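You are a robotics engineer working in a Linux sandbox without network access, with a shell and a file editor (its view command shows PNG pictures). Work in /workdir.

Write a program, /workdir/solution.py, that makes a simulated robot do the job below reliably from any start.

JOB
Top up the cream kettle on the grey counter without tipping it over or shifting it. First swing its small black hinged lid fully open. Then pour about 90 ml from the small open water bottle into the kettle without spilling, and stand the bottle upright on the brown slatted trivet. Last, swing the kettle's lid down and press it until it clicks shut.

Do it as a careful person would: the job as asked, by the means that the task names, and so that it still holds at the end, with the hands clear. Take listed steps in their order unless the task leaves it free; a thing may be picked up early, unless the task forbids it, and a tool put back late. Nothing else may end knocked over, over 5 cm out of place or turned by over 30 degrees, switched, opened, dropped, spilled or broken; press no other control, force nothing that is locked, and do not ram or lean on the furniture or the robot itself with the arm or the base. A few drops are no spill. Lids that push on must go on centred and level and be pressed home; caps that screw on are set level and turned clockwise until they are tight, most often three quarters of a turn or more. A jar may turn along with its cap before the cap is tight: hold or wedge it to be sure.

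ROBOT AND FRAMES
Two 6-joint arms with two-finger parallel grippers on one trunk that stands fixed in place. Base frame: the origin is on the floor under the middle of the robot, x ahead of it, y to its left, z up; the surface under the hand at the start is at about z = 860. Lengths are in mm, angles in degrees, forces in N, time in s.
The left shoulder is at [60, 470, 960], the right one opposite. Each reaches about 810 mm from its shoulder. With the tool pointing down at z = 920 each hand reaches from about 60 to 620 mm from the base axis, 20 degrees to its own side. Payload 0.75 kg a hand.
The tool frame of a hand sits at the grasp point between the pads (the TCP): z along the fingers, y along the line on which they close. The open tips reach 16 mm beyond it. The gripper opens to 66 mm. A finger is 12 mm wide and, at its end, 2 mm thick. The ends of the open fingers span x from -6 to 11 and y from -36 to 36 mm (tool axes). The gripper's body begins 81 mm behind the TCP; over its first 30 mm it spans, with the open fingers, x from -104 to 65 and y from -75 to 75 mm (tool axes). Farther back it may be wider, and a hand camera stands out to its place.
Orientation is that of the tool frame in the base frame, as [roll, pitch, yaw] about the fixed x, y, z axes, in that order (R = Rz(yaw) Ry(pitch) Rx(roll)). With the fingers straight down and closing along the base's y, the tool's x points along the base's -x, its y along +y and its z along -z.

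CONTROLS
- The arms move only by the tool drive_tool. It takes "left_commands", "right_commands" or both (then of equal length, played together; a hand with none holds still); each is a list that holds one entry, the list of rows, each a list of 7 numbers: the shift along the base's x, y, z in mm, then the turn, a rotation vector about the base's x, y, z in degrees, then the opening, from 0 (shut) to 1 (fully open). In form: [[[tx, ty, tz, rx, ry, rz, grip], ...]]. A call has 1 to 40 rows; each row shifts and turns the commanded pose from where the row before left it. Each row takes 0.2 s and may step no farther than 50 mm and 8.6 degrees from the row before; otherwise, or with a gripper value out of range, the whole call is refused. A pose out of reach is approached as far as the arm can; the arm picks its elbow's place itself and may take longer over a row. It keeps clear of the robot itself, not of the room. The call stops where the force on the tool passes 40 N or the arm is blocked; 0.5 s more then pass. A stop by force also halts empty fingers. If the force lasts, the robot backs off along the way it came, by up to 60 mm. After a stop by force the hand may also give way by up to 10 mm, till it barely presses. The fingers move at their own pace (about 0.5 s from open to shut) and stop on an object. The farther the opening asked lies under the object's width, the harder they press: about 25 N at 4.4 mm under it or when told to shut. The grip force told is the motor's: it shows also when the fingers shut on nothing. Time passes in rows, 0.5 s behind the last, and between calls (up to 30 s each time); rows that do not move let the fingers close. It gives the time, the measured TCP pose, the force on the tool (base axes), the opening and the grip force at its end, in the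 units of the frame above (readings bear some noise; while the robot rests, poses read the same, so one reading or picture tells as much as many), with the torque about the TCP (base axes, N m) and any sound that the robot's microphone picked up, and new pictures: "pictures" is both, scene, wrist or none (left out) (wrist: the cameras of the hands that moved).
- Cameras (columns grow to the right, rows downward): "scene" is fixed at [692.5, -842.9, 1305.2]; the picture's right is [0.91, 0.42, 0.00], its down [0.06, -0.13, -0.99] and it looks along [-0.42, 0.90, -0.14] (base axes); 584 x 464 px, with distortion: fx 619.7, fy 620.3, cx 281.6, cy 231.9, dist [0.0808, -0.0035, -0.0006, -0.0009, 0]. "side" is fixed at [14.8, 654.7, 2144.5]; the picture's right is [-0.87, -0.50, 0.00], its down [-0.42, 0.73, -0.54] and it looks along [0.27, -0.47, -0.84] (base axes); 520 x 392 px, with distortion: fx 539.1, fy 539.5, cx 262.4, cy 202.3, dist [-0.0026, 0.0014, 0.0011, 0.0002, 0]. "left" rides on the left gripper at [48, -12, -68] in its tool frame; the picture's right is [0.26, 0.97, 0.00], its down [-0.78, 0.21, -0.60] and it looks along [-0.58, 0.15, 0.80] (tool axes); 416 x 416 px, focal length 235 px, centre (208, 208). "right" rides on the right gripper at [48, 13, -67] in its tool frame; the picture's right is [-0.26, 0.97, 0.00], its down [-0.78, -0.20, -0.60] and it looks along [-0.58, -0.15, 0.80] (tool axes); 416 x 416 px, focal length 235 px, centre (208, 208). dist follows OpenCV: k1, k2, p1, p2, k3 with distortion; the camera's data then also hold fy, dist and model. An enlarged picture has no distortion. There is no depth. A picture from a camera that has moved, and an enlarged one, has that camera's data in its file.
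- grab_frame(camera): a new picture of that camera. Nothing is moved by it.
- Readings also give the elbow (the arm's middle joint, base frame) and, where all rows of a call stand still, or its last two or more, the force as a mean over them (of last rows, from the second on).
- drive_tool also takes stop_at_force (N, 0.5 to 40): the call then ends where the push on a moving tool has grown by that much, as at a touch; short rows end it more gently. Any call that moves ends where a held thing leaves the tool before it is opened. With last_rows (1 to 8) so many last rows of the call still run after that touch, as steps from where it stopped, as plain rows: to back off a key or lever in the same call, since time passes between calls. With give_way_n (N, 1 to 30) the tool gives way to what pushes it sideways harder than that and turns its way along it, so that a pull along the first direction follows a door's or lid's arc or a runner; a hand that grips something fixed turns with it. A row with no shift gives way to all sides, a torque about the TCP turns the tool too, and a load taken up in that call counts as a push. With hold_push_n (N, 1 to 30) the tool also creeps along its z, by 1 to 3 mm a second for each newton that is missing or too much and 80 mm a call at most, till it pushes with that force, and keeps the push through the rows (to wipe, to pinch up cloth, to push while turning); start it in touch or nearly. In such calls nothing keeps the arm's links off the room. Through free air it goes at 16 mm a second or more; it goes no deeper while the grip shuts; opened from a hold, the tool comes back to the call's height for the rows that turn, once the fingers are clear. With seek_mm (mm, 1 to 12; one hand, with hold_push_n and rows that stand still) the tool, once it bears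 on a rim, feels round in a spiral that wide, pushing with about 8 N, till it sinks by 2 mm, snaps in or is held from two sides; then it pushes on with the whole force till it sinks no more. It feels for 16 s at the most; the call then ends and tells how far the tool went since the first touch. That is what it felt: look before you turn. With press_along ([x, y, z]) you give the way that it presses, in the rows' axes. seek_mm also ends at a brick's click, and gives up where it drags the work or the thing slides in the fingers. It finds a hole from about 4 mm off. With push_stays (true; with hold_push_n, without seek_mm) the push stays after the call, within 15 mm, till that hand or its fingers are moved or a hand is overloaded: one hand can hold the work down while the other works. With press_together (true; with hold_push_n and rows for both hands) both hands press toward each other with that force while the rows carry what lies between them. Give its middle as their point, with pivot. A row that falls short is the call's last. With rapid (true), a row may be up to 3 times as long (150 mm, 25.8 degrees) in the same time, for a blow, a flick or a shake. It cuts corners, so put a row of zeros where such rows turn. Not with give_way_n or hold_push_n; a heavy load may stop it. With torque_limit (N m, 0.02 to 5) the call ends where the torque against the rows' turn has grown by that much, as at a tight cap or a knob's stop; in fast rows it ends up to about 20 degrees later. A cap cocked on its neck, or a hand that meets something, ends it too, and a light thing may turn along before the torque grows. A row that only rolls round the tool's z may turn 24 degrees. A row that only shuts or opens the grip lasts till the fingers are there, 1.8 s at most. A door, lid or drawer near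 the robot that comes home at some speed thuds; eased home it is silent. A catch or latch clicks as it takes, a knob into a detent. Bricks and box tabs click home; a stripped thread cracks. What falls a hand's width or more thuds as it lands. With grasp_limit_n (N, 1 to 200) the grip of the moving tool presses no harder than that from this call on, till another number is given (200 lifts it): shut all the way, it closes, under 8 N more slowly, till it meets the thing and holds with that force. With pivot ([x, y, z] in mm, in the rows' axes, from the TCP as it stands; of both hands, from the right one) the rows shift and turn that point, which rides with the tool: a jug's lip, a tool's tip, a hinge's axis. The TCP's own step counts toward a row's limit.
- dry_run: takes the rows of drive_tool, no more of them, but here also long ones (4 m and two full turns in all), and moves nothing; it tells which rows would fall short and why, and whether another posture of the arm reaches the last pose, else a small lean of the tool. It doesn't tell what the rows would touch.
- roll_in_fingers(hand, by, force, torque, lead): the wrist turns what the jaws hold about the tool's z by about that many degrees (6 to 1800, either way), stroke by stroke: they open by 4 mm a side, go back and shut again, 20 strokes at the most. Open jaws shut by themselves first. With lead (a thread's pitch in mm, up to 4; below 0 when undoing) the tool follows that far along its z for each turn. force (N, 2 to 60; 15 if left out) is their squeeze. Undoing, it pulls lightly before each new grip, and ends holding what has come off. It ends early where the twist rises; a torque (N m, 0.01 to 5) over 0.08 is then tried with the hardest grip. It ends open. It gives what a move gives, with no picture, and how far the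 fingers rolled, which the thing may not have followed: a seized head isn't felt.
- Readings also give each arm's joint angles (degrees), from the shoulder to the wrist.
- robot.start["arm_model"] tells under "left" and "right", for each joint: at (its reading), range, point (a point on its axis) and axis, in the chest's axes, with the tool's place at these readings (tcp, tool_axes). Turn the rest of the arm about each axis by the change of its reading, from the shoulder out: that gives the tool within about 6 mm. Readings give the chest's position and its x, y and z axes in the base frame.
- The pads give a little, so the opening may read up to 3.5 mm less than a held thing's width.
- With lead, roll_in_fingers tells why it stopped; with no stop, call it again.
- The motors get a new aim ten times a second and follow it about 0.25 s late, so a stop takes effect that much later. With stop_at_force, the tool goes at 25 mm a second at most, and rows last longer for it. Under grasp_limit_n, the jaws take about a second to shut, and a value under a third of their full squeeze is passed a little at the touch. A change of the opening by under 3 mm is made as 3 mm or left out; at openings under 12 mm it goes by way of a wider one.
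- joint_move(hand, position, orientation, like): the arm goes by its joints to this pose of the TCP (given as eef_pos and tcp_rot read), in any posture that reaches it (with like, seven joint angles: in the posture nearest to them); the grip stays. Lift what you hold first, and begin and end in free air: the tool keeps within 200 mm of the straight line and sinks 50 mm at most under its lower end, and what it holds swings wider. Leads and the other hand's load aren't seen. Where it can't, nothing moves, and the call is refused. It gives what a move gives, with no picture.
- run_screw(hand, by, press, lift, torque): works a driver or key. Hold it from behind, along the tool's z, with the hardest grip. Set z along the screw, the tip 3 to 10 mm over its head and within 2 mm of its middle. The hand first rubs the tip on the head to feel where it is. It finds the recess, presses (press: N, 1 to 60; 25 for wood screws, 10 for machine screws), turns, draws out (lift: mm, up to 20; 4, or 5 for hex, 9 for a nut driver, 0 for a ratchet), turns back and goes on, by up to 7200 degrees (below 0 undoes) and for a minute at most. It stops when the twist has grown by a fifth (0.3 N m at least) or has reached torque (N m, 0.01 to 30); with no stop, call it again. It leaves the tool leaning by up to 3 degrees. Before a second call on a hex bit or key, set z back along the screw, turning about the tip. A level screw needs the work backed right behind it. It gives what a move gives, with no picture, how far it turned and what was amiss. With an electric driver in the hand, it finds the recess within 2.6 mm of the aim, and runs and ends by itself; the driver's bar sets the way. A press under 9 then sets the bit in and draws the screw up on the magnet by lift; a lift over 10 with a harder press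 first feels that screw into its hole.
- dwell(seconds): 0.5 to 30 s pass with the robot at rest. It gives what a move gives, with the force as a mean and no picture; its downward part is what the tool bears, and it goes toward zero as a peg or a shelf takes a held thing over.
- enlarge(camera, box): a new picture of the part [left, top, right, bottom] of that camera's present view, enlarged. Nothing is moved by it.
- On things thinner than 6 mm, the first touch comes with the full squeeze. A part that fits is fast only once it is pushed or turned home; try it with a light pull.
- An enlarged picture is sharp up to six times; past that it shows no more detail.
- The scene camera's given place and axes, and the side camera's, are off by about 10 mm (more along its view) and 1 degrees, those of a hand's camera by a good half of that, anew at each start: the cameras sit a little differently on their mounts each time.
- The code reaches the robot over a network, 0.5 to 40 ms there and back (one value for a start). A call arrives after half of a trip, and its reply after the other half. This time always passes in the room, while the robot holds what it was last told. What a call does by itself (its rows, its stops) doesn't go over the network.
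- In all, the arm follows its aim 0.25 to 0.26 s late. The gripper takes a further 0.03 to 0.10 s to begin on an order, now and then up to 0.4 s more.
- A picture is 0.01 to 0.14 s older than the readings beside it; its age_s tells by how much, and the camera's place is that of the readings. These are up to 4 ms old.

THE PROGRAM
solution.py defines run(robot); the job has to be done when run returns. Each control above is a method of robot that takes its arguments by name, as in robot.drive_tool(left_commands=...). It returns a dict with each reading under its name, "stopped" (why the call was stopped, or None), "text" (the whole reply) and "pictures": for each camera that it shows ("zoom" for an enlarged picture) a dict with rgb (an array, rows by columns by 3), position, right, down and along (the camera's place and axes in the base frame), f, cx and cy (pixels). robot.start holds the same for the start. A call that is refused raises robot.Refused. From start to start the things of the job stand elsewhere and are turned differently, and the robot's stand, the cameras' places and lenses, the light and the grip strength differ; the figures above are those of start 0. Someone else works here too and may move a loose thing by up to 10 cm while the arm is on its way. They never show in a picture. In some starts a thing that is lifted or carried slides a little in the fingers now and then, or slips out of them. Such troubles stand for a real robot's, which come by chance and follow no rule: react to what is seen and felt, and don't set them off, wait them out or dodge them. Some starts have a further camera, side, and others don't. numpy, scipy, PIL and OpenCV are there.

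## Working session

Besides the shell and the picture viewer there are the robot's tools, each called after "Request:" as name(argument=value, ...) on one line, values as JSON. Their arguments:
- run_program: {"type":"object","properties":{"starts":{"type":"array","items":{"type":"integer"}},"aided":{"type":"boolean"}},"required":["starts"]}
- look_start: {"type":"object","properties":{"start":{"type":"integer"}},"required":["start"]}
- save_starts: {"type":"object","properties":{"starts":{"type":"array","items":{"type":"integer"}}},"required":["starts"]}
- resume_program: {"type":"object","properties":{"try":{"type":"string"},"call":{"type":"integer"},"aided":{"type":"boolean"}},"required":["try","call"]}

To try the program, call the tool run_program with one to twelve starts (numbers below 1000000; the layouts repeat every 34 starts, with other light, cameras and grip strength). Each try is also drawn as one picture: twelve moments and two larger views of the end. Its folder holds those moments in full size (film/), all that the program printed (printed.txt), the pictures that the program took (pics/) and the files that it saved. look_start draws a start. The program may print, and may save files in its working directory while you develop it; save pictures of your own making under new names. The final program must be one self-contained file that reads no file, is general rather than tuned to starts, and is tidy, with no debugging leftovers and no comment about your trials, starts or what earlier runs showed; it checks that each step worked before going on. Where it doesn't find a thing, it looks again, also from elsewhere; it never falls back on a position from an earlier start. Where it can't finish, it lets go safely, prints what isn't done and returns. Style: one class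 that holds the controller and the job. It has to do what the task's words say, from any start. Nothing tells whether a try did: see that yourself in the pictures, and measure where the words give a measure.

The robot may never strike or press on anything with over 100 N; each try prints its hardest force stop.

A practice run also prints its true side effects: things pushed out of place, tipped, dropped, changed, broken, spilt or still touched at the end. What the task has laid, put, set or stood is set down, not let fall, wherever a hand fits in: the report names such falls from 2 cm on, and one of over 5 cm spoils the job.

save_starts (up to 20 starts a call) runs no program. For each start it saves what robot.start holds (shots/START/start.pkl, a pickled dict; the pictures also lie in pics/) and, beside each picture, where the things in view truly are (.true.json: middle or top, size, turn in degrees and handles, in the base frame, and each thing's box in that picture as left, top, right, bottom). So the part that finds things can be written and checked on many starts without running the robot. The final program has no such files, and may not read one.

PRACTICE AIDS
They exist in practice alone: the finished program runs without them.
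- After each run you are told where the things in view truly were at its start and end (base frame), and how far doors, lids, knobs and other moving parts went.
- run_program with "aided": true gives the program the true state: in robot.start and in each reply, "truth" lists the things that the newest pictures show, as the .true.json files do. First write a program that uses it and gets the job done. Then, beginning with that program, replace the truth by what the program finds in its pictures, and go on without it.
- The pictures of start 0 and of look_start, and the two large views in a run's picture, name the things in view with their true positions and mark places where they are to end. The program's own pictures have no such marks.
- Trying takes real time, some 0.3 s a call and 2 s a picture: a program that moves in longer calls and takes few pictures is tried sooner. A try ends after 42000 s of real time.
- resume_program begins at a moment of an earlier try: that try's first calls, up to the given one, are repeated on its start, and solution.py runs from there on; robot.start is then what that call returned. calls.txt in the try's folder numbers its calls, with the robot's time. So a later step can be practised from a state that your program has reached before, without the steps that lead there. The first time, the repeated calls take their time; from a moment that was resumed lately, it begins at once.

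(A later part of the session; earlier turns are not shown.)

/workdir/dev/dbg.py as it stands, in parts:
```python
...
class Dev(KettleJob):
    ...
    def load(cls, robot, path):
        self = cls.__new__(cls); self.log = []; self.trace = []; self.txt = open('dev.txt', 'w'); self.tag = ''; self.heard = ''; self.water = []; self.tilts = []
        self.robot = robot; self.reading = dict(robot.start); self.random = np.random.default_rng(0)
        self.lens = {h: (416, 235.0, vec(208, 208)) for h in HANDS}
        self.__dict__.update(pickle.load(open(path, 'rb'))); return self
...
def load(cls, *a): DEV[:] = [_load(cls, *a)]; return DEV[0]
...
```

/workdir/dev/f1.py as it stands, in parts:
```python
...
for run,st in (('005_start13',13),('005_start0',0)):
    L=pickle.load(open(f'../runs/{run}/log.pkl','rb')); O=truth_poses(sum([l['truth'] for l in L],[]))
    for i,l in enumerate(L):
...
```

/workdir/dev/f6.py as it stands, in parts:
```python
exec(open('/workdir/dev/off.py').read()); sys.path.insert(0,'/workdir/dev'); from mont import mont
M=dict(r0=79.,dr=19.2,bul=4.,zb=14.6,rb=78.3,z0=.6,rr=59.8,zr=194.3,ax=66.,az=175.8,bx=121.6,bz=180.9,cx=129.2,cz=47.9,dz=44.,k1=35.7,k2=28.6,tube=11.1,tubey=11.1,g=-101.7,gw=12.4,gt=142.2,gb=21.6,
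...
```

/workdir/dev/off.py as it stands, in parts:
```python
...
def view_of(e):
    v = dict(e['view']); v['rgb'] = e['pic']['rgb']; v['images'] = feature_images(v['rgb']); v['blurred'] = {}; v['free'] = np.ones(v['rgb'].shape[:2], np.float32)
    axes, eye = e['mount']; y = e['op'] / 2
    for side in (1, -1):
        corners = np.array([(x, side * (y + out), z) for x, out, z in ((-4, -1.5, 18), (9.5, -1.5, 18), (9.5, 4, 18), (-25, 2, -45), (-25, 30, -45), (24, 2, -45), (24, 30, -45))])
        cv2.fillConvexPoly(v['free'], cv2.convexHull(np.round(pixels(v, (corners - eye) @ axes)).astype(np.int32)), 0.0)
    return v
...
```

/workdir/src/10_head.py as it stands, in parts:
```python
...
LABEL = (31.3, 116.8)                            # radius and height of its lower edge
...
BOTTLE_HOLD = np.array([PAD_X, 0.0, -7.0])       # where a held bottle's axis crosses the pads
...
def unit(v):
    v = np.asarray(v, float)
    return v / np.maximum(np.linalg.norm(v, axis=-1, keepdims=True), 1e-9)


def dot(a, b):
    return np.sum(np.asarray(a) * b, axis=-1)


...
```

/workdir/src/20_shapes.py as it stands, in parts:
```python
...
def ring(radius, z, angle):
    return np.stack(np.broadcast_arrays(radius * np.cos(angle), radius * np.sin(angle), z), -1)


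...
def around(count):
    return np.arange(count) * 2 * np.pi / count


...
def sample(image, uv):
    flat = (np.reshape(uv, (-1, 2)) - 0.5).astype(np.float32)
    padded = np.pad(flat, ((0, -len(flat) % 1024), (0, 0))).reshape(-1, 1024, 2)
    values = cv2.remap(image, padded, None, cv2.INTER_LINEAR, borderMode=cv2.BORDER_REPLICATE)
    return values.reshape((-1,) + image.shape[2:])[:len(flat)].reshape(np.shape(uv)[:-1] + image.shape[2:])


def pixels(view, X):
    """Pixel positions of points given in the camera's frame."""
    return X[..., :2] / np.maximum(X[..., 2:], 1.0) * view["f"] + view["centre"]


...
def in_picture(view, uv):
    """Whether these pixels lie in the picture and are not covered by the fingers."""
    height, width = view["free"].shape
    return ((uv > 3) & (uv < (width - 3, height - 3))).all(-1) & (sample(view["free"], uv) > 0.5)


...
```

Request:
run_program(starts=[103,105,106,108,109,111,112,114,116,117,118,119], aided=true)

```text
start 103: the program ran to its end; ended at 251 s after 177 calls; force stops 0; side effects: none; picture: runs/026_start103/film.png
truly, at the start (base frame, mm): kettle lid middle [514.0, -155.0, 1059.0], turned to -0.0 degrees (shut 0.0, open 82.0); small water bottle middle [512.0, 84.0, 964.0], turned 2.0 degrees; kettle middle [490.0, -168.0, 958.0], turned -151.0 degrees; metal trivet middle [333.0, 167.0, 864.0], turned -56.0 degrees; bottle cap middle [550.0, 585.0, 1159.0], turned -10.0 degrees; plastic beaker middle [550.0, 585.0, 1145.0], turned 5.0 degrees; paper cup middle [410.0, 450.0, 890.0], turned 0.0 degrees; tall water bottle middle [550.0, 585.0, 1006.0], turned -10.0 degrees; bottle cap middle [585.0, 700.0, 1174.0], turned -40.0 degrees; grey-capped bottle middle [585.0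, 700.0, 1014.0], turned -40.0 degrees; washing machine start button middle [309.0, 367.0, 760.0], slid to -0.0 (shut 0.0, open 2.0); washing machine program dial middle [301.0, 627.0, 776.0], turned to -0.0 degrees (shut 0.0, open 315.0); left hot plate heat dial middle [653.0, -535.0, 903.0], turned to 210.0 degrees (shut 210.0, open 0.0)
truly, at the end (base frame, mm): kettle lid middle [471.0, -179.0, 1116.0], turned to 81.9 degrees (shut 0.0, open 82.0); small water bottle middle [323.0, 170.0, 972.0], turned 33.0 degrees; kettle middle [490.0, -168.0, 958.0], turned -151.0 degrees; metal trivet middle [333.0, 167.0, 864.0], turned -56.0 degrees; bottle cap middle [550.0, 585.0, 1159.0], turned -10.0 degrees; plastic beaker middle [550.0, 585.0, 1145.0], turned 5.0 degrees; paper cup middle [410.0, 450.0, 890.0], turned 0.0 degrees; tall water bottle middle [550.0, 585.0, 1006.0], turned -10.0 degrees; bottle cap middle [585.0, 700.0, 1174.0], turned -40.0 degrees; grey-capped bottle middle [585.0, 700.0, 1014.0], turned -40.0 degrees; left hot plate heat dial middle [653.0, -535.0, 903.0], turned to 210.0 degrees (shut 210.0, open 0.0)
truly, parts that move: kettle lid turns from 0 (shut) to 82 (open) degrees: -0 at the start, -0 to 82 on the way, 81.9 at the end; washing machine start button slides from 0 (shut) to 2 (open) mm: -0 at the start, -0 to -0 on the way, -0 at the end; washing machine program dial turns from 0 (shut) to 315 (open) degrees: -0 at the start, -0 to -0 on the way, -0 at the end; left hot plate heat dial turns from 210 (shut) to 0 (open) degrees: 210 at the start, 210 to 210 on the way, 210 at the end; kettle switch turns from 0 (shut) to 14 (open) degrees: -0 at the start, -0 to -0 on the way, 0 at the end; near wall cupboard door turns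 from 0 (shut) to 100 (open) degrees: 0 at the start, 0 to 0 on the way, 0 at the end; washing machine power button slides from 0 (shut) to 2 (open) mm: -0 at the start, -0 to -0 on the way, -0 at the end; right hot plate heat dial turns from 210 (shut) to 0 (open) degrees: 210 at the start, 210 to 210 on the way, 210 at the end
Stopped: the bottle can't be carried to where it is needed. Not done: pouring and standing the bottle on the trivet; shutting the lid.

start 105: the program ran to its end; ended at 460 s after 328 calls; force stops 0; side effects: none; picture: runs/026_start105/film.png
truly, at the start (base frame, mm): kettle lid middle [620.0, -317.0, 1059.0], turned to -0.0 degrees (shut 0.0, open 82.0); small water bottle middle [530.0, -128.0, 964.0], turned 148.0 degrees; kettle middle [592.0, -316.0, 958.0], turned 178.0 degrees; metal trivet middle [418.0, 187.0, 864.0], turned 40.0 degrees; paper cup middle [460.0, 450.0, 890.0], turned 0.0 degrees; bottle cap middle [600.0, 585.0, 1159.0], turned -10.0 degrees; plastic beaker middle [600.0, 585.0, 1145.0], turned 5.0 degrees; tall water bottle middle [600.0, 585.0, 1006.0], turned -10.0 degrees; washing machine power button middle [359.0, 472.0, 760.0], slid to -0.0 (shut 0.0, open 2.0); bottle cap middle [635.0, 700.0, 1174.0], turned -40.0 degrees; washing machine start button middle [359.0, 367.0, 760.0], slid to -0.0 (shut 0.0, open 2.0); washing machine program dial middle [351.0, 627.0, 776.0], turned to -0.0 degrees (shut 0.0, open 315.0); grey-capped bottle middle [635.0, 700.0, 1014.0], turned -40.0 degrees
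truly, at the end (base frame, mm): kettle lid middle [620.0, -318.0, 1059.0], turned to -0.0 degrees (shut 0.0, open 82.0); small water bottle middle [410.0, 182.0, 972.0], turned 174.0 degrees; kettle middle [592.0, -316.0, 958.0], turned 177.0 degrees; metal trivet middle [418.0, 187.0, 864.0], turned 40.0 degrees; paper cup middle [460.0, 450.0, 890.0], turned 0.0 degrees; bottle cap middle [600.0, 585.0, 1159.0], turned -10.0 degrees; plastic beaker middle [600.0, 585.0, 1145.0], turned 5.0 degrees; tall water bottle middle [600.0, 585.0, 1006.0], turned -10.0 degrees; bottle cap middle [635.0, 700.0, 1174.0], turned -40.0 degrees; washing machine start button middle [359.0, 367.0, 760.0], slid to -0.0 (shut 0.0, open 2.0); washing machine program dial middle [351.0, 627.0, 776.0], turned to -0.0 degrees (shut 0.0, open 315.0); grey-capped bottle middle [635.0, 700.0, 1014.0], turned -40.0 degrees
truly, parts that move: kettle lid turns from 0 (shut) to 82 (open) degrees: -0 at the start, -0 to 82 on the way, -0 at the end; washing machine power button slides from 0 (shut) to 2 (open) mm: -0 at the start, -0 to -0 on the way, -0 at the end; washing machine start button slides from 0 (shut) to 2 (open) mm: -0 at the start, -0 to -0 on the way, -0 at the end; washing machine program dial turns from 0 (shut) to 315 (open) degrees: -0 at the start, -0 to -0 on the way, -0 at the end; kettle switch turns from 0 (shut) to 14 (open) degrees: -0 at the start, -0 to -0 on the way, 0 at the end; left hot plate heat dial turns from 210 (shut) to 0 (open) degrees: 210 at the start, 210 to 210 on the way, 210 at the end; pale wall cupboard door turns from 0 (shut) to 100 (open) degrees: 0 at the start, 0 to 0 on the way, 0 at the end; right hot plate heat dial turns from 210 (shut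) to 0 (open) degrees: 210 at the start, 210 to 210 on the way, 210 at the end
Done: about 94 ml poured, bottle on the trivet, lid shut.

start 106: the program ran to its end; ended at 231 s after 162 calls; force stops 0; side effects: none; picture: runs/026_start106/film.png
truly, at the start (base frame, mm): kettle lid middle [540.0, -237.0, 1059.0], turned to -0.0 degrees (shut 0.0, open 82.0); small water bottle middle [602.0, 7.0, 964.0], turned 88.0 degrees; kettle middle [515.0, -224.0, 958.0], turned 154.0 degrees; metal trivet middle [444.0, 15.0, 864.0], turned 165.0 degrees; bottle cap middle [550.0, 585.0, 1159.0], turned -10.0 degrees; plastic beaker middle [550.0, 585.0, 1145.0], turned 5.0 degrees; paper cup middle [410.0, 450.0, 890.0], turned 0.0 degrees; tall water bottle middle [550.0, 585.0, 1006.0], turned -10.0 degrees; bottle cap middle [585.0, 700.0, 1174.0], turned -40.0 degrees; washing machine power button middle [309.0, 472.0, 760.0], slid to -0.0 (shut 0.0, open 2.0); grey-capped bottle middle [585.0, 700.0, 1014.0], turned -40.0 degrees; washing machine start button middle [309.0, 367.0, 760.0], slid to -0.0 (shut 0.0, open 2.0); washing machine program dial middle [301.0, 627.0, 776.0], turned to -0.0 degrees (shut 0.0, open 315.0); bottle cap middle [560.0, 810.0, 1134.0], turned -30.0 degrees; left hot plate heat dial middle [653.0, -535.0, 903.0], turned to 210.0 degrees (shut 210.0, open 0.0)
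truly, at the end (base frame, mm): kettle lid middle [495.0, -216.0, 1116.0], turned to 81.9 degrees (shut 0.0, open 82.0); small water bottle middle [435.0, 16.0, 972.0], turned 114.0 degrees; kettle middle [515.0, -225.0, 958.0], turned 154.0 degrees; metal trivet middle [444.0, 15.0, 864.0], turned 165.0 degrees; bottle cap middle [550.0, 585.0, 1159.0], turned -10.0 degrees; plastic beaker middle [550.0, 585.0, 1145.0], turned 5.0 degrees; paper cup middle [410.0, 450.0, 890.0], turned 0.0 degrees; tall water bottle middle [550.0, 585.0, 1006.0], turned -10.0 degrees; bottle cap middle [585.0, 700.0, 1174.0], turned -40.0 degrees; washing machine power button middle [309.0, 472.0, 760.0], slid to -0.0 (shut 0.0, open 2.0); grey-capped bottle middle [585.0, 700.0, 1014.0], turned -40.0 degrees; washing machine program dial middle [301.0, 627.0, 776.0], turned to -0.0 degrees (shut 0.0, open 315.0); bottle cap middle [560.0, 810.0, 1134.0], turned -30.0 degrees; left hot plate heat dial middle [653.0, -535.0, 903.0], turned to 210.0 degrees (shut 210.0, open 0.0)
truly, parts that move: kettle lid turns from 0 (shut) to 82 (open) degrees: -0 at the start, -0 to 82 on the way, 81.9 at the end; washing machine power button slides from 0 (shut) to 2 (open) mm: -0 at the start, -0 to -0 on the way, -0 at the end; washing machine start button slides from 0 (shut) to 2 (open) mm: -0 at the start, -0 to -0 on the way, -0 at the end; washing machine program dial turns from 0 (shut) to 315 (open) degrees: -0 at the start, -0 to -0 on the way, -0 at the end; left hot plate heat dial turns from 210 (shut) to 0 (open) degrees: 210 at the start, 210 to 210 on the way, 210 at the end; kettle switch turns from 0 (shut) to 14 (open) degrees: -0 at the start, -0 to -0 on the way, 0 at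 the end; right hot plate heat dial turns from 210 (shut) to 0 (open) degrees: 210 at the start, 210 to 210 on the way, 210 at the end; near wall cupboard door turns from 0 (shut) to 100 (open) degrees: 0 at the start, 0 to 0 on the way, 0 at the end
Stopped: the bottle can't be carried to where it is needed. Not done: pouring and standing the bottle on the trivet; shutting the lid.

start 108: the program ran to its end; ended at 435 s after 305 calls; force stops 0; side effects: none; picture: runs/026_start108/film.png
truly, at the start (base frame, mm): kettle lid middle [522.0, -128.0, 1059.0], turned to -0.0 degrees (shut 0.0, open 82.0); small water bottle middle [364.0, 55.0, 964.0], turned -155.0 degrees; kettle middle [525.0, -156.0, 958.0], turned -83.0 degrees; metal trivet middle [399.0, 270.0, 864.0], turned 112.0 degrees; bottle cap middle [500.0, 635.0, 1159.0], turned -10.0 degrees; plastic beaker middle [500.0, 635.0, 1145.0], turned 5.0 degrees; paper cup middle [360.0, 500.0, 890.0], turned 0.0 degrees; tall water bottle middle [500.0, 635.0, 1006.0], turned -10.0 degrees; bottle cap middle [535.0, 750.0, 1174.0], turned -40.0 degrees; left hot plate heat dial middle [603.0, -485.0, 903.0], turned to 210.0 degrees (shut 210.0, open 0.0); coffee cup middle [526.0, -660.0, 888.0], turned -110.0 degrees; washing machine start button middle [259.0, 417.0, 760.0], slid to -0.0 (shut 0.0, open 2.0); grey-capped bottle middle [535.0, 750.0, 1014.0], turned -40.0 degrees; kettle switch middle [432.0, -192.0, 882.0], turned to -0.0 degrees (shut 0.0, open 14.0); washing machine program dial middle [251.0, 677.0, 776.0], turned to -0.0 degrees (shut 0.0, open 315.0); bottle cap middle [510.0, 860.0, 1134.0], turned -30.0 degrees
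truly, at the end (base frame, mm): kettle lid middle [520.0, -126.0, 1059.0], turned to -0.0 degrees (shut 0.0, open 82.0); small water bottle middle [389.0, 258.0, 972.0], turned -144.0 degrees; kettle middle [523.0, -154.0, 958.0], turned -82.0 degrees; metal trivet middle [399.0, 270.0, 864.0], turned 112.0 degrees; bottle cap middle [500.0, 635.0, 1159.0], turned -10.0 degrees; plastic beaker middle [500.0, 635.0, 1145.0], turned 5.0 degrees; paper cup middle [360.0, 500.0, 890.0], turned 0.0 degrees; tall water bottle middle [500.0, 635.0, 1006.0], turned -10.0 degrees; bottle cap middle [535.0, 750.0, 1174.0], turned -40.0 degrees; left hot plate heat dial middle [603.0, -485.0, 903.0], turned to 210.0 degrees (shut 210.0, open 0.0); coffee cup middle [526.0, -660.0, 888.0], turned -110.0 degrees; grey-capped bottle middle [535.0, 750.0, 1014.0], turned -40.0 degrees; kettle switch middle [431.0, -191.0, 882.0], turned to 0.0 degrees (shut 0.0, open 14.0); bottle cap middle [510.0, 860.0, 1134.0], turned -30.0 degrees; bottle cap middle [550.0, 230.0, 867.0], turned 0.0 degrees
truly, parts that move: kettle lid turns from 0 (shut) to 82 (open) degrees: -0 at the start, -0 to 82 on the way, -0 at the end; left hot plate heat dial turns from 210 (shut) to 0 (open) degrees: 210 at the start, 210 to 210 on the way, 210 at the end; washing machine start button slides from 0 (shut) to 2 (open) mm: -0 at the start, -0 to -0 on the way, -0 at the end; kettle switch turns from 0 (shut) to 14 (open) degrees: -0 at the start, -0 to -0 on the way, 0 at the end; washing machine program dial turns from 0 (shut) to 315 (open) degrees: -0 at the start, -0 to -0 on the way, -0 at the end; near wall cupboard door turns from 0 (shut) to 100 (open) degrees: 0 at the start, 0 to 0 on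 the way, 0 at the end; right hot plate heat dial turns from 210 (shut) to 0 (open) degrees: 210 at the start, 210 to 210 on the way, 210 at the end; pale wall cupboard door turns from 0 (shut) to 100 (open) degrees: 0 at the start, 0 to 0 on the way, 0 at the end
Done: about 92 ml poured, bottle on the trivet, lid shut.

start 109: the program ran to its end; ended at 911 s after 687 calls; force stops 0; side effects: none; picture: runs/026_start109/film.png
truly, at the start (base frame, mm): kettle lid middle [361.0, -162.0, 1059.0], turned to -0.0 degrees (shut 0.0, open 82.0); small water bottle middle [569.0, 112.0, 964.0], turned 92.0 degrees; kettle middle [359.0, -134.0, 958.0], turned 96.0 degrees; metal trivet middle [353.0, 87.0, 864.0], turned -9.0 degrees; bottle cap middle [500.0, 635.0, 1159.0], turned -10.0 degrees; plastic beaker middle [500.0, 635.0, 1145.0], turned 5.0 degrees; paper cup middle [360.0, 500.0, 890.0], turned 0.0 degrees; tall water bottle middle [500.0, 635.0, 1006.0], turned -10.0 degrees; bottle cap middle [535.0, 750.0, 1174.0], turned -40.0 degrees; left hot plate heat dial middle [603.0, -485.0, 903.0], turned to 210.0 degrees (shut 210.0, open 0.0); coffee cup middle [526.0, -660.0, 888.0], turned -110.0 degrees; washing machine start button middle [259.0, 417.0, 760.0], slid to -0.0 (shut 0.0, open 2.0); grey-capped bottle middle [535.0, 750.0, 1014.0], turned -40.0 degrees; washing machine program dial middle [251.0, 677.0, 776.0], turned to -0.0 degrees (shut 0.0, open 315.0); bottle cap middle [510.0, 860.0, 1134.0], turned -30.0 degrees
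truly, at the end (base frame, mm): kettle lid middle [361.0, -164.0, 1059.0], turned to -0.0 degrees (shut 0.0, open 82.0); small water bottle middle [348.0, 91.0, 972.0], turned 83.0 degrees; kettle middle [359.0, -136.0, 958.0], turned 95.0 degrees; metal trivet middle [353.0, 87.0, 864.0], turned -9.0 degrees; bottle cap middle [500.0, 635.0, 1159.0], turned -10.0 degrees; plastic beaker middle [500.0, 635.0, 1145.0], turned 5.0 degrees; paper cup middle [360.0, 500.0, 890.0], turned 0.0 degrees; tall water bottle middle [500.0, 635.0, 1006.0], turned -10.0 degrees; bottle cap middle [535.0, 750.0, 1174.0], turned -40.0 degrees; grey-capped bottle middle [535.0, 750.0, 1014.0], turned -40.0 degrees; left hot plate heat dial middle [603.0, -485.0, 903.0], turned to 210.0 degrees (shut 210.0, open 0.0); coffee cup middle [526.0, -660.0, 888.0], turned -110.0 degrees; bottle cap middle [510.0, 860.0, 1134.0], turned -30.0 degrees
truly, parts that move: kettle lid turns from 0 (shut) to 82 (open) degrees: -0 at the start, -0 to 82 on the way, -0 at the end; left hot plate heat dial turns from 210 (shut) to 0 (open) degrees: 210 at the start, 210 to 210 on the way, 210 at the end; washing machine start button slides from 0 (shut) to 2 (open) mm: -0 at the start, -0 to -0 on the way, -0 at the end; washing machine program dial turns from 0 (shut) to 315 (open) degrees: -0 at the start, -0 to -0 on the way, -0 at the end; kettle switch turns from 0 (shut) to 14 (open) degrees: -0 at the start, -0 to -0 on the way, 0 at the end; pale wall cupboard door turns from 0 (shut) to 100 (open) degrees: 0 at the start, 0 to 0 on the way, 0 at the end; near wall cupboard door turns from 0 (shut) to 100 (open) degrees: 0 at the start, 0 to 0 on the way, 0 at the end; right hot plate heat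 dial turns from 210 (shut) to 0 (open) degrees: 210 at the start, 210 to 210 on the way, 210 at the end
Done: about 88 ml poured, bottle on the trivet, lid shut.

start 111: the simulator could not run this start; take another

start 112: the program ran to its end; ended at 424 s after 294 calls; force stops 0; side effects: none; picture: runs/026_start112/film.png
truly, at the start (base frame, mm): kettle lid middle [497.0, -134.0, 1059.0], turned to -0.0 degrees (shut 0.0, open 82.0); small water bottle middle [564.0, 88.0, 964.0], turned 150.0 degrees; kettle middle [492.0, -106.0, 958.0], turned 101.0 degrees; metal trivet middle [328.0, 162.0, 864.0], turned -20.0 degrees; paper cup middle [410.0, 500.0, 890.0], turned 0.0 degrees; bottle cap middle [550.0, 635.0, 1159.0], turned -10.0 degrees; plastic beaker middle [550.0, 635.0, 1145.0], turned 5.0 degrees; tall water bottle middle [550.0, 635.0, 1006.0], turned -10.0 degrees; bottle cap middle [585.0, 750.0, 1174.0], turned -40.0 degrees; washing machine start button middle [309.0, 417.0, 760.0], slid to -0.0 (shut 0.0, open 2.0); washing machine power button middle [309.0, 522.0, 760.0], slid to -0.0 (shut 0.0, open 2.0); coffee cup middle [576.0, -660.0, 888.0], turned -110.0 degrees; washing machine program dial middle [301.0, 677.0, 776.0], turned to -0.0 degrees (shut 0.0, open 315.0); grey-capped bottle middle [585.0, 750.0, 1014.0], turned -40.0 degrees; left hot plate heat dial middle [653.0, -485.0, 903.0], turned to 210.0 degrees (shut 210.0, open 0.0)
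truly, at the end (base frame, mm): kettle lid middle [496.0, -135.0, 1059.0], turned to -0.0 degrees (shut 0.0, open 82.0); small water bottle middle [327.0, 166.0, 972.0], turned 141.0 degrees; kettle middle [492.0, -107.0, 958.0], turned 100.0 degrees; metal trivet middle [328.0, 162.0, 864.0], turned -20.0 degrees; paper cup middle [410.0, 500.0, 890.0], turned 0.0 degrees; bottle cap middle [550.0, 635.0, 1159.0], turned -10.0 degrees; plastic beaker middle [550.0, 635.0, 1145.0], turned 5.0 degrees; tall water bottle middle [550.0, 635.0, 1006.0], turned -10.0 degrees; bottle cap middle [585.0, 750.0, 1174.0], turned -40.0 degrees; grey-capped bottle middle [585.0, 750.0, 1014.0], turned -40.0 degrees; washing machine program dial middle [301.0, 677.0, 776.0], turned to -0.0 degrees (shut 0.0, open 315.0); coffee cup middle [576.0, -660.0, 888.0], turned -110.0 degrees; left hot plate heat dial middle [653.0, -485.0, 903.0], turned to 210.0 degrees (shut 210.0, open 0.0)
truly, parts that move: kettle lid turns from 0 (shut) to 82 (open) degrees: -0 at the start, -0 to 82 on the way, -0 at the end; washing machine start button slides from 0 (shut) to 2 (open) mm: -0 at the start, -0 to -0 on the way, -0 at the end; washing machine power button slides from 0 (shut) to 2 (open) mm: -0 at the start, -0 to -0 on the way, -0 at the end; washing machine program dial turns from 0 (shut) to 315 (open) degrees: -0 at the start, -0 to -0 on the way, -0 at the end; left hot plate heat dial turns from 210 (shut) to 0 (open) degrees: 210 at the start, 210 to 210 on the way, 210 at the end; kettle switch turns from 0 (shut) to 14 (open) degrees: -0 at the start, -0 to -0 on the way, 0 at the end; near wall cupboard door turns from 0 (shut) to 100 (open) degrees: 0 at the start,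 0 to 0 on the way, 0 at the end; right hot plate heat dial turns from 210 (shut) to 0 (open) degrees: 210 at the start, 210 to 210 on the way, 210 at the end
Done: about 86 ml poured, bottle on the trivet, lid shut.

start 114: the simulator could not run this start; take another

start 116: the program ran to its end; ended at 385 s after 276 calls; force stops 0; side effects: none; picture: runs/026_start116/film.png
truly, at the start (base frame, mm): kettle lid middle [445.0, -89.0, 1059.0], turned to -0.0 degrees (shut 0.0, open 82.0); small water bottle middle [637.0, 281.0, 964.0], turned 48.0 degrees; kettle middle [420.0, -102.0, 958.0], turned -152.0 degrees; metal trivet middle [453.0, 368.0, 864.0], turned -75.0 degrees; paper cup middle [460.0, 650.0, 890.0], turned 0.0 degrees; washing machine start button middle [359.0, 567.0, 760.0], slid to -0.0 (shut 0.0, open 2.0); coffee cup middle [626.0, -510.0, 888.0], turned -110.0 degrees; coffee pot middle [589.0, -672.0, 918.0], turned -110.0 degrees; bottle cap middle [600.0, 785.0, 1159.0], turned -10.0 degrees; plastic beaker middle [600.0, 785.0, 1145.0], turned 5.0 degrees
truly, at the end (base frame, mm): kettle lid middle [446.0, -89.0, 1059.0], turned to -0.0 degrees (shut 0.0, open 82.0); small water bottle middle [444.0, 366.0, 972.0], turned 51.0 degrees; kettle middle [422.0, -102.0, 958.0], turned -150.0 degrees; metal trivet middle [453.0, 368.0, 864.0], turned -75.0 degrees; paper cup middle [460.0, 650.0, 890.0], turned 0.0 degrees; washing machine start button middle [359.0, 567.0, 760.0], slid to -0.0 (shut 0.0, open 2.0); coffee pot middle [589.0, -672.0, 918.0], turned -110.0 degrees; coffee cup middle [626.0, -510.0, 888.0], turned -110.0 degrees; bottle cap middle [600.0, 785.0, 1159.0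], turned -10.0 degrees; plastic beaker middle [600.0, 785.0, 1145.0], turned 5.0 degrees
truly, parts that move: kettle lid turns from 0 (shut) to 82 (open) degrees: -0 at the start, -0 to 82 on the way, -0 at the end; washing machine start button slides from 0 (shut) to 2 (open) mm: -0 at the start, -0 to -0 on the way, -0 at the end; kettle switch turns from 0 (shut) to 14 (open) degrees: -0 at the start, -0 to -0 on the way, 0 at the end; left hot plate heat dial turns from 210 (shut) to 0 (open) degrees: 210 at the start, 210 to 210 on the way, 210 at the end; right hot plate heat dial turns from 210 (shut) to 0 (open) degrees: 210 at the start, 210 to 210 on the way, 210 at the end; near wall cupboard door turns from 0 (shut) to 100 (open) degrees: 0 at the start, 0 to 0 on the way, 0 at the end; wide glazed door handle turns from 0 (shut) to 35 (open) degrees: -0 at the start, -0 to -0 on the way, -0 at the end; counter top drawer slides from 0 (shut) to 384 (open) mm: 0 at the start, 0 to 0 on the way, 0 at the end
Done: about 89 ml poured, bottle on the trivet, lid shut.

start 117: the program ran to its end; ended at 369 s after 256 calls; force stops 0; side effects: none; picture: runs/026_start117/film.png
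truly, at the start (base frame, mm): kettle lid middle [470.0, -47.0, 1059.0], turned to -0.0 degrees (shut 0.0, open 82.0); small water bottle middle [530.0, 201.0, 964.0], turned -54.0 degrees; kettle middle [476.0, -75.0, 958.0], turned -77.0 degrees; metal trivet middle [286.0, 223.0, 864.0], turned 44.0 degrees; paper cup middle [360.0, 550.0, 890.0], turned 0.0 degrees; bottle cap middle [500.0, 685.0, 1159.0], turned -10.0 degrees; plastic beaker middle [500.0, 685.0, 1145.0], turned 5.0 degrees; tall water bottle middle [500.0, 685.0, 1006.0], turned -10.0 degrees; coffee cup middle [526.0, -610.0, 888.0], turned -110.0 degrees; left hot plate heat dial middle [603.0, -435.0, 903.0], turned to 210.0 degrees (shut 210.0, open 0.0); washing machine start button middle [259.0, 467.0, 760.0], slid to -0.0 (shut 0.0, open 2.0); bottle cap middle [535.0, 800.0, 1174.0], turned -40.0 degrees; coffee pot middle [489.0, -772.0, 918.0], turned -110.0 degrees; bottle cap middle [550.0, 280.0, 867.0], turned 0.0 degrees; grey-capped bottle middle [535.0, 800.0, 1014.0], turned -40.0 degrees; right hot plate heat dial middle [603.0, -665.0, 903.0], turned to 210.0 degrees (shut 210.0, open 0.0)
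truly, at the end (base frame, mm): kettle lid middle [465.0, -46.0, 1059.0], turned to -0.0 degrees (shut 0.0, open 82.0); small water bottle middle [290.0, 229.0, 972.0], turned -35.0 degrees; kettle middle [472.0, -73.0, 958.0], turned -74.0 degrees; metal trivet middle [286.0, 223.0, 864.0], turned 44.0 degrees; paper cup middle [360.0, 550.0, 890.0], turned 0.0 degrees; bottle cap middle [500.0, 685.0, 1159.0], turned -10.0 degrees; plastic beaker middle [500.0, 685.0, 1145.0], turned 5.0 degrees; tall water bottle middle [500.0, 685.0, 1006.0], turned -10.0 degrees; coffee cup middle [526.0, -610.0, 888.0], turned -110.0 degrees; left hot plate heat dial middle [603.0, -435.0, 903.0], turned to 210.0 degrees (shut 210.0, open 0.0); bottle cap middle [535.0, 800.0, 1174.0], turned -40.0 degrees; coffee pot middle [489.0, -772.0, 918.0], turned -110.0 degrees; bottle cap middle [550.0, 280.0, 867.0], turned 0.0 degrees; right hot plate heat dial middle [603.0, -665.0, 903.0], turned to 210.0 degrees (shut 210.0, open 0.0); grey-capped bottle middle [535.0, 800.0, 1014.0], turned -40.0 degrees; kettle switch middle [385.0, -122.0, 882.0], turned to 0.0 degrees (shut 0.0, open 14.0)
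truly, parts that move: kettle lid turns from 0 (shut) to 82 (open) degrees: -0 at the start, -0 to 82 on the way, -0 at the end; left hot plate heat dial turns from 210 (shut) to 0 (open) degrees: 210 at the start, 210 to 210 on the way, 210 at the end; washing machine start button slides from 0 (shut) to 2 (open) mm: -0 at the start, -0 to -0 on the way, -0 at the end; right hot plate heat dial turns from 210 (shut) to 0 (open) degrees: 210 at the start, 210 to 210 on the way, 210 at the end; kettle switch turns from 0 (shut) to 14 (open) degrees: -0 at the start, -0 to -0 on the way, 0 at the end; near wall cupboard door turns from 0 (shut) to 100 (open) degrees: 0 at the start, 0 to 0 on the way, 0 at the end; washing machine program dial turns from 0 (shut) to 315 (open) degrees: -0 at the start, -0 to -0 on the way, -0 at the end
Done: about 93 ml poured, bottle on the trivet, lid shut.

start 118: the program ran to its end; ended at 380 s after 254 calls; force stops 0; side effects: none; picture: runs/026_start118/film.png
truly, at the start (base frame, mm): kettle lid middle [568.0, -98.0, 1059.0], turned to -0.0 degrees (shut 0.0, open 82.0); small water bottle middle [594.0, 140.0, 964.0], turned 129.0 degrees; kettle middle [540.0, -97.0, 958.0], turned -179.0 degrees; metal trivet middle [392.0, 122.0, 864.0], turned 76.0 degrees; paper cup middle [460.0, 500.0, 890.0], turned 0.0 degrees; bottle cap middle [600.0, 635.0, 1159.0], turned -10.0 degrees; plastic beaker middle [600.0, 635.0, 1145.0], turned 5.0 degrees; tall water bottle middle [600.0, 635.0, 1006.0], turned -10.0 degrees; washing machine power button middle [359.0, 522.0, 760.0], slid to -0.0 (shut 0.0, open 2.0); washing machine start button middle [359.0, 417.0, 760.0], slid to -0.0 (shut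 0.0, open 2.0); bottle cap middle [635.0, 750.0, 1174.0], turned -40.0 degrees; washing machine program dial middle [351.0, 677.0, 776.0], turned to -0.0 degrees (shut 0.0, open 315.0)
truly, at the end (base frame, mm): kettle lid middle [569.0, -100.0, 1059.0], turned to -0.0 degrees (shut 0.0, open 82.0); small water bottle middle [388.0, 129.0, 972.0], turned 114.0 degrees; kettle middle [541.0, -100.0, 958.0], turned -179.0 degrees; metal trivet middle [392.0, 122.0, 864.0], turned 76.0 degrees; paper cup middle [460.0, 500.0, 890.0], turned 0.0 degrees; bottle cap middle [600.0, 635.0, 1159.0], turned -10.0 degrees; plastic beaker middle [600.0, 635.0, 1145.0], turned 5.0 degrees; tall water bottle middle [600.0, 635.0, 1006.0], turned -10.0 degrees; washing machine start button middle [359.0, 417.0, 760.0], slid to -0.0 (shut 0.0, open 2.0); washing machine program dial middle [351.0, 677.0, 776.0], turned to -0.0 degrees (shut 0.0, open 315.0); bottle cap middle [635.0, 750.0, 1174.0], turned -40.0 degrees
truly, parts that move: kettle lid turns from 0 (shut) to 82 (open) degrees: -0 at the start, -0 to 82 on the way, -0 at the end; washing machine power button slides from 0 (shut) to 2 (open) mm: -0 at the start, -0 to -0 on the way, -0 at the end; washing machine start button slides from 0 (shut) to 2 (open) mm: -0 at the start, -0 to -0 on the way, -0 at the end; washing machine program dial turns from 0 (shut) to 315 (open) degrees: -0 at the start, -0 to -0 on the way, -0 at the end; kettle switch turns from 0 (shut) to 14 (open) degrees: -0 at the start, -0 to -0 on the way, 0 at the end; left hot plate heat dial turns from 210 (shut) to 0 (open) degrees: 210 at the start, 210 to 210 on the way, 210 at the end; right hot plate heat dial turns from 210 (shut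) to 0 (open) degrees: 210 at the start, 210 to 210 on the way, 210 at the end; near wall cupboard door turns from 0 (shut) to 100 (open) degrees: 0 at the start, 0 to 0 on the way, 0 at the end
Done: about 87 ml poured, bottle on the trivet, lid shut.

start 119: the simulator could not run this start; take another
```

```bash
cd /workdir; cat > /tmp/lg.sh <<'E'
#!/bin/bash
# lg.sh run start [from-pattern]
grep -v ' rec \|level view\|SLOW\|lid view\|close_in \[\|pinch_knob\|STORED\|search_trivet\|survey\|plan_lever\|click' /workdir/runs/$1_start$2/dev.txt | sed -n "/${3:-.}/,\$p" | sed 's/F \[.*//; s/true-est/te/; s/measure_/m_/; s/ [0-9]*m\]/]/; s/REFUSED joint_move.*/REF/; s/TRUE lid/T/; s/kshift//' | cut -c1-110
E
chmod +x /tmp/lg.sh; for s in 103 106 109; do echo == $s; /tmp/lg.sh 026 $s m*water; done; for s in 111 114 119; do tail -1 runs/026_start$s/dev.txt | cut -c1-100; done
```

```text
== 103
[115 159] m_water True [160.6] 
[115 159] plan_leg 3 1 None
[140 192] pick True ('right', 0) 
[146 208]   slide view 0.94 5.50 at tilt 1
[148 209] check_hold SLID to 99.18 te [-5.7 -2.1 -2.3] tilt 0/0
[154 218]   slide view 0.99 15.00 at tilt 0
[156 221] check_hold SLID to 114.18 te [-2.3 -4.7 -2.5] tilt 1/1
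[171 243] put [325.1 173.7   0. ]
== 106
[121 169] m_water True [133.7] 
[121 169] plan_leg 3 1 None
[138 193] pick True ('right', 0) 
[156 224] put [440.6  19.9   0. ]
== 109
[128 171] m_water True [136.6] 
[128 171] plan_leg 0 1 None
[151 199] pick True ('left', 0) 
[159 211]   slide view 0.53 32.00 at tilt 0
[161 213]   slide view 0.27 37.50 at tilt 0
[161 213] check_hold SLID to 127.51 te [ 2.1  3.8 36.9] tilt 1/0
[163 215]   slide view 0.31 2.00 at tilt 0
[169 221]   slide view 0.35 38.50 at tilt 0
[171 224]   slide view 0.43 38.50 at tilt 0
[173 227]   slide view 0.82 43.50 at tilt 0
[175 229] check_hold SLID to 171.01 te [ 1.5  3.1 69.3] tilt 2/0
[199 255] put [565.4 115.6   0. ]
[205 262] plan_leg 0 1 None
[231 291]   slide view 0.75 3.00 at tilt 0
[231 291] pick True ('left', 0) 
[239 302]   slide view 0.53 1.00 at tilt 0
[247 314]   slide view 0.52 33.50 at tilt 0
[249 316]   slide view 0.31 41.00 at tilt 1
[249 316] check_hold SLID to 127.53 te [ 1.8  5.8 35.7] tilt 3/1
[251 320]   slide view 0.41 40.50 at tilt 0
[253 322]   slide view 0.87 43.00 at tilt 0
[255 324] check_hold SLID to 170.53 te [ 2.5  6.1 69.3] tilt 4/0
[279 352] put [564.  115.5   0. ]
[284 357] plan_leg 0 1 None
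[299 378] pick True ('left', 0) 
[307 389]   slide view 0.49 32.00 at tilt 0
[309 392]   slide view 0.30 1.50 at tilt 0
[309 392] check_hold SLID to 127.24 te [ 2.   3.7 37.4] tilt 1/0
[311 393]   slide view 0.31 3.00 at tilt 0
[317 399]   slide view 0.28 3.00 at tilt 0
[319 403]   slide view 0.26 16.50 at tilt 0
[321 406]   slide view 0.83 41.50 at tilt 0
[323 408] check_hold SLID to 168.74 te [ 2.5  0.5 67.8] tilt 1/0
[346 437] put [561.2 115.4   0. ]
[352 443] plan_leg 0 1 None
[372 468] pick True ('left', 0) 
[380 481]   slide view 0.53 33.50 at tilt 0
[382 483]   slide view 0.58 1.00 at tilt 0
[382 483] check_hold SLID to 127.19 te [ 1.8  4.7 33.9] tilt 2/0
[384 484]   slide view 0.51 0.50 at tilt 0
[388 488]   slide view 0.43 1.50 at tilt 0
[390 491]   slide view 0.45 40.50 at tilt 0
[392 494]   slide view 0.72 40.50 at tilt 0
[394 497] check_hold SLID to 167.69 te [ 3.   2.4 69.6] tilt 2/0
[417 525] put [559.3 117.7   0. ]
[422 530] plan_leg 0 1 None
[440 554] pick True ('left', 0) 
[450 568]   slide view 0.54 32.00 at tilt 0
[452 570]   slide view 0.55 0.00 at tilt 0
[452 570] check_hold SLID to 128.04 te [ 1.8  1.5 36.1] tilt 0/0
[454 571]   slide view 0.40 0.50 at tilt 0
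[472 594]   slide view 0.33 37.50 at tilt 1
[474 597]   slide view 0.38 37.50 at tilt 0
[476 600]   slide view 0.77 41.00 at tilt 0
[478 602] check_hold SLID to 169.04 te [ 5.   0.7 68.6] tilt 0/0
[480 604]   slide view 0.78 3.00 at tilt 0
[482 607]   slide view 0.86 3.00 at tilt 0
[484 609]   slide view 0.86 3.00 at tilt 0
[502 634] put [560.9 121.3   0. ]
[507 639] plan_leg 0 1 None
[509 643] REF
[537 671] pick True ('left', 0) 
[555 700]   slide view 0.90 0.50 at tilt 65
[560 723] pour_helping 93.25 93.37 az -89 side -90
[569 731] m_water True [136.6  70.8] te [2.5 2.8 3.4] tilt 1/1
[578 742]   slide view 0.91 1.50 at tilt 67
[585 767] pour_helping 94.79 94.69 az -90 side -90
[597 778] m_water True [136.6  70.8  55.9] te [1.1 5.2 2. ] tilt 1/1
[608 795]   slide view 0.95 2.50 at tilt 67
[614 819] pour_helping 95.20 95.36 az -89 side -90
[622 825] m_water True [136.6  70.8  55.9  49. ] te [1.8 5.1 1.7] tilt 1/0
[648 858] put [347.3  88.2   0. ]
[657 870] top_up POURED 87.66 [348.0, 91.0, 972.0] [353.0, 87.0, 864.0]
[681 903] pinch_lid right 
[685 907] m_lid -1.25 T -0.0  [-0.5 -2.  -1. ] tilt 0
[144 203 16m] SLOW drive_tool wall 66 sim 0.7 tilt 93
[176 239 16m] SLOW drive_tool wall 155 sim 2.0 tilt 93
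[155 205 16m] SLOW drive_tool wall 119 sim 0.7 tilt 92
```

```bash
cd /workdir; cat > /tmp/s3.py <<'E'
exec(open('/workdir/dev/off.py').read())
ims=[]
for run,ns in (('026_start109',(151,159,173,482)),('026_start103',(140,154)),('025_start36',(161,)),('025_start64',(177,))):
  for e in pickle.load(open(f'runs/{run}/log.pkl','rb')):
    if e['held'] and e['n'] in ns:
        v=view_of(e); im=np.clip(255*(v['rgb'][...,::-1]/255.)**.6,0,255).astype(np.uint8).copy(); ims.append(cv2.resize(im,(300,300),interpolation=cv2.INTER_AREA)); cv2.putText(ims[-1],'%s %d'%(run[-3:],e['n']),(3,14),0,.5,(0,0,255),1)
ims+=[0*ims[0]]*(-len(ims)%4)
cv2.imwrite('/tmp/o.png',np.vstack([np.hstack(ims[i:i+4]) for i in range(0,len(ims),4)]))
E
python3 /tmp/s3.py
```

```text
(no output)
```

View /tmp/o.png

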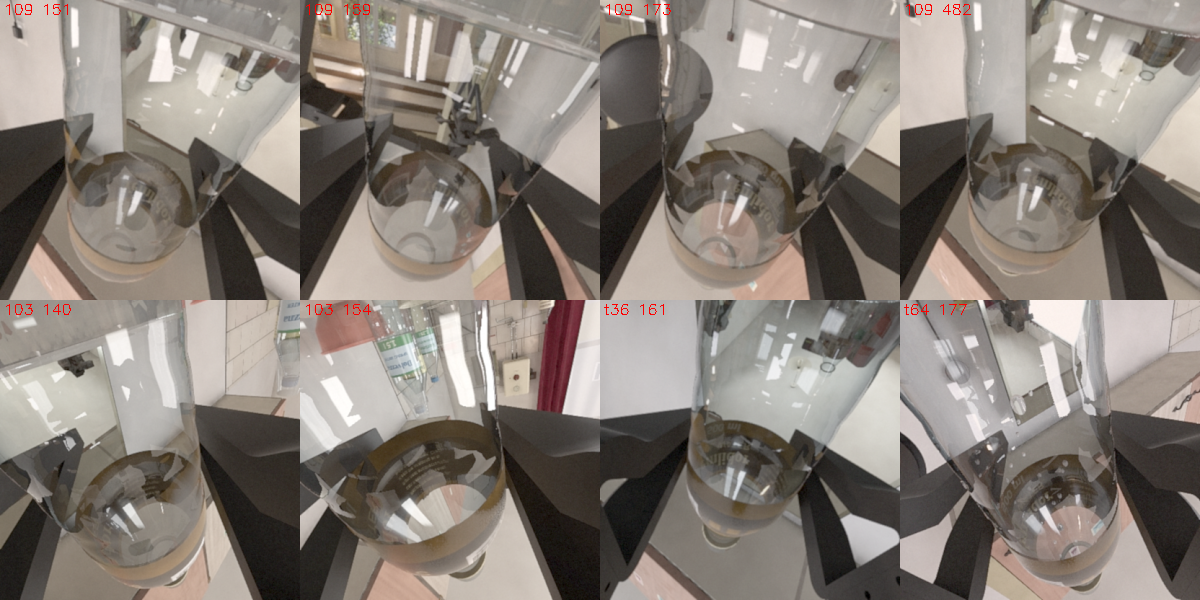

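```bash
cd /workdir; cat > /tmp/s4.py <<'E'
exec(open('/workdir/dev/off.py').read())
D=[]
for f in sorted(glob.glob('runs/02[56]*/log.pkl')):
  for e in pickle.load(open(f,'rb')):
    if e['held'] and e['view']['hand']==e['held'][0] and e['pic']['f']<240:
        h,R,t=e['held']; p,A=e['poses'][h]; c=A@(t+104*R[:,2])+p; T=e['T']['small water bottle']; ax,eye=e['mount']
        gh=(BOTTLE_HOLD-t)@R[:,2]; true=gh+(c-T['centre'])@(A@R[:,2])
        D.append(dict(run=f[5:17],n=e['n'],rgb=e['pic']['rgb'],e={k:e[k] for k in('mount','op','view')},R=ax.T@R,t=ax.T@(t+gh*R[:,2]-eye),gh=gh,true=true,tilt=T['tilt']))
pickle.dump(D,open('/tmp/holds.pkl','wb')); print(len(D))
E
python3 /tmp/s4.py; cat > /tmp/s5.py <<'E'
exec(open('/workdir/dev/off.py').read())
D=pickle.load(open('/tmp/holds.pkl','rb')); G=np.arange(80,160,1.); DX=np.arange(-14,10.1,2.); out=[]
for d in D:
    v=view_of(dict(d['e'],pic=dict(rgb=d['rgb']))); R,t=d['R'],d['t']
    rgb=cv2.GaussianBlur(np.asarray(v['rgb'],np.float32),(0,0),1.2)
    dark=-np.log(rgb.mean(2)+8); org=np.log((rgb[...,0]+6)/(rgb[...,2]+6))
    a=around(72); eye=-R.T@(t-96*R[:,2]); facing=dot(ring(1,0,a),unit(eye-ring(*LABEL,a)))
    off=np.stack(np.broadcast_arrays(DX[None,:],0,-G[:,None]),-1)
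    X=(ring(*LABEL,a)+off[:,:,None])@R.T+t; uv=pixels(v,X); up=pixels(v,X+R[:,2])-uv
    tan=np.roll(uv,-1,2)-np.roll(uv,1,2); n=unit(np.stack([-tan[...,1],tan[...,0]],-1)); n*=np.sign(dot(n,up))[...,None]
    ok=in_picture(v,uv); r=[]
    for im,sc,sel in((dark,.4,facing<-.25),(org,.2,facing<-.25),(org,.2,facing>.25)):
        s=np.tanh((sample(im,uv+3*n)-sample(im,uv-3*n))/sc)*ok
        r.append(s[...,sel].sum(-1)/np.maximum(ok[...,sel].sum(-1),12))
    out.append(np.array(r))
pickle.dump(out,open('/tmp/holdsc.pkl','wb'))
E
python3 /tmp/s5.py; cat > /tmp/s6.py <<'E'
import pickle,numpy as np
np.set_printoptions(suppress=True,linewidth=200,precision=2)
D=pickle.load(open('/tmp/holds.pkl','rb')); S=np.array(pickle.load(open('/tmp/holdsc.pkl','rb'))); G=np.arange(80,160,1.); DX=np.arange(-14,10.1,2.)
T=np.array([d['true'] for d in D]); up=np.array([d['tilt']<20 for d in D])
for w in ((1,0,0),(0,1,0),(0,0,1),(1,1,1),(1,2,1),(1,2,2),(0,1,1)):
    s=np.tensordot(S,np.array(w)/sum(w),(1,0))-0.004*np.abs(DX+2); p=s.max(2); g=G[p.argmax(1)]; err=g-T; best=p.max(1)
    near=np.abs(G-T[:,None])<7; m=np.where(near,p,-9).max(1)-np.where(np.abs(G-T[:,None])>10,p,-9).max(1)
    print(w,'bad',(np.abs(err)>7).sum(),'err mean %.1f sd %.1f'%(err[np.abs(err)<7].mean(),err[np.abs(err)<7].std()),'best pct',np.percentile(best,(0,2,10,50)),'margin',np.percentile(m,(0,2,10,50)))
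    if w==(1,2,2):
        for i in np.flatnonzero((np.abs(err)>4.5)|(T>104)|(m<.12)|~up): print('   %s %d true %.0f est %.0f dx %.0f (%.2f m%.2f) t%d'%(D[i]['run'][-3:],D[i]['n'],T[i],g[i],DX[s[i].max(0).argmax()],best[i],m[i],D[i]['tilt']),end=';')
        print()
E
python3 /tmp/s6.py | cut -c1-3500
```

```text
359
(1, 0, 0) bad 4 err mean -0.1 sd 1.9 best pct [0.36 0.53 0.7  0.89] margin [-0.03  0.03  0.09  0.28]
(0, 1, 0) bad 2 err mean -0.7 sd 2.1 best pct [0.27 0.6  0.69 0.81] margin [-0.22  0.09  0.15  0.33]
(0, 0, 1) bad 76 err mean -0.4 sd 3.5 best pct [0.3  0.38 0.5  0.64] margin [-0.05 -0.03 -0.    0.05]
(1, 1, 1) bad 0 err mean -1.0 sd 1.9 best pct [0.28 0.56 0.63 0.73] margin [0.08 0.21 0.26 0.39]
(1, 2, 1) bad 3 err mean -1.0 sd 1.9 best pct [0.27 0.57 0.64 0.74] margin [-0.01  0.18  0.24  0.38]
(1, 2, 2) bad 3 err mean -1.0 sd 1.8 best pct [0.3  0.55 0.6  0.71] margin [-0.04  0.23  0.28  0.41]
   36/ 161 true 114 est 113 dx 2 (0.92 m0.56) t0;   36/ 164 true 117 est 111 dx 0 (0.88 m0.43) t3;   36/ 166 true 117 est 111 dx 0 (0.88 m0.36) t3;   36/ 168 true 117 est 112 dx 0 (0.85 m0.37) t2;   36/ 283 true 95 est 90 dx -2 (0.75 m0.40) t4;   39/ 134 true 124 est 117 dx 8 (0.73 m0.17) t5;   39/ 137 true 143 est 112 dx 0 (0.38 m-0.04) t5;   39/ 139 true 143 est 112 dx 0 (0.38 m-0.04) t6;   64/ 177 true 98 est 93 dx -6 (0.62 m0.28) t5;   103 154 true 115 est 115 dx -2 (0.94 m0.70) t1;   103 156 true 117 est 117 dx -2 (0.94 m0.72) t1;   103 158 true 116 est 117 dx -2 (0.94 m0.72) t1;   103 160 true 117 est 117 dx -2 (0.94 m0.73) t1;   105 158 true 96 est 91 dx 4 (0.83 m0.64) t0;   105 176 true 96 est 98 dx 0 (0.61 m0.34) t64;   105 199 true 97 est 98 dx 0 (0.73 m0.34) t66;   105 219 true 104 est 102 dx 0 (0.79 m0.53) t1;   105 221 true 105 est 102 dx 0 (0.78 m0.51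) t1;   105 223 true 105 est 105 dx -2 (0.76 m0.43) t1;   105 225 true 108 est 108 dx -2 (0.78 m0.40) t1;   105 227 true 108 est 108 dx -2 (0.78 m0.40) t1;   105 229 true 108 est 108 dx -2 (0.83 m0.51) t1;   105 231 true 108 est 108 dx -2 (0.82 m0.50) t0;   108 147 true 96 est 94 dx 2 (0.77 m0.55) t64;   108 177 true 97 est 96 dx 0 (0.81 m0.61) t66;   109 555 true 91 est 92 dx 2 (0.87 m0.40) t65;   109 578 true 91 est 92 dx 2 (0.86 m0.41) t68;   109 608 true 94 est 96 dx -2 (0.86 m0.40) t66;   112 184 true 93 est 94 dx 2 (0.39 m0.16) t64;   112 208 true 92 est 94 dx 2 (0.51 m0.21) t68;   116 157 true 93 est 96 dx 0 (0.62 m0.42) t65;   116 186 true 95 est 93 dx 2 (0.82 m0.49) t67;   117 153 true 99 est 94 dx 2 (0.51 m0.35) t62;   117 183 true 100 est 94 dx 2 (0.59 m0.33) t67;   118 151 true 96 est 99 dx 0 (0.30 m0.15) t65;   118 179 true 97 est 98 dx 0 (0.70 m0.29) t68;
(0, 1, 1) bad 3 err mean -1.1 sd 1.8 best pct [0.33 0.5  0.57 0.69] margin [-0.14  0.21  0.29  0.42]
```

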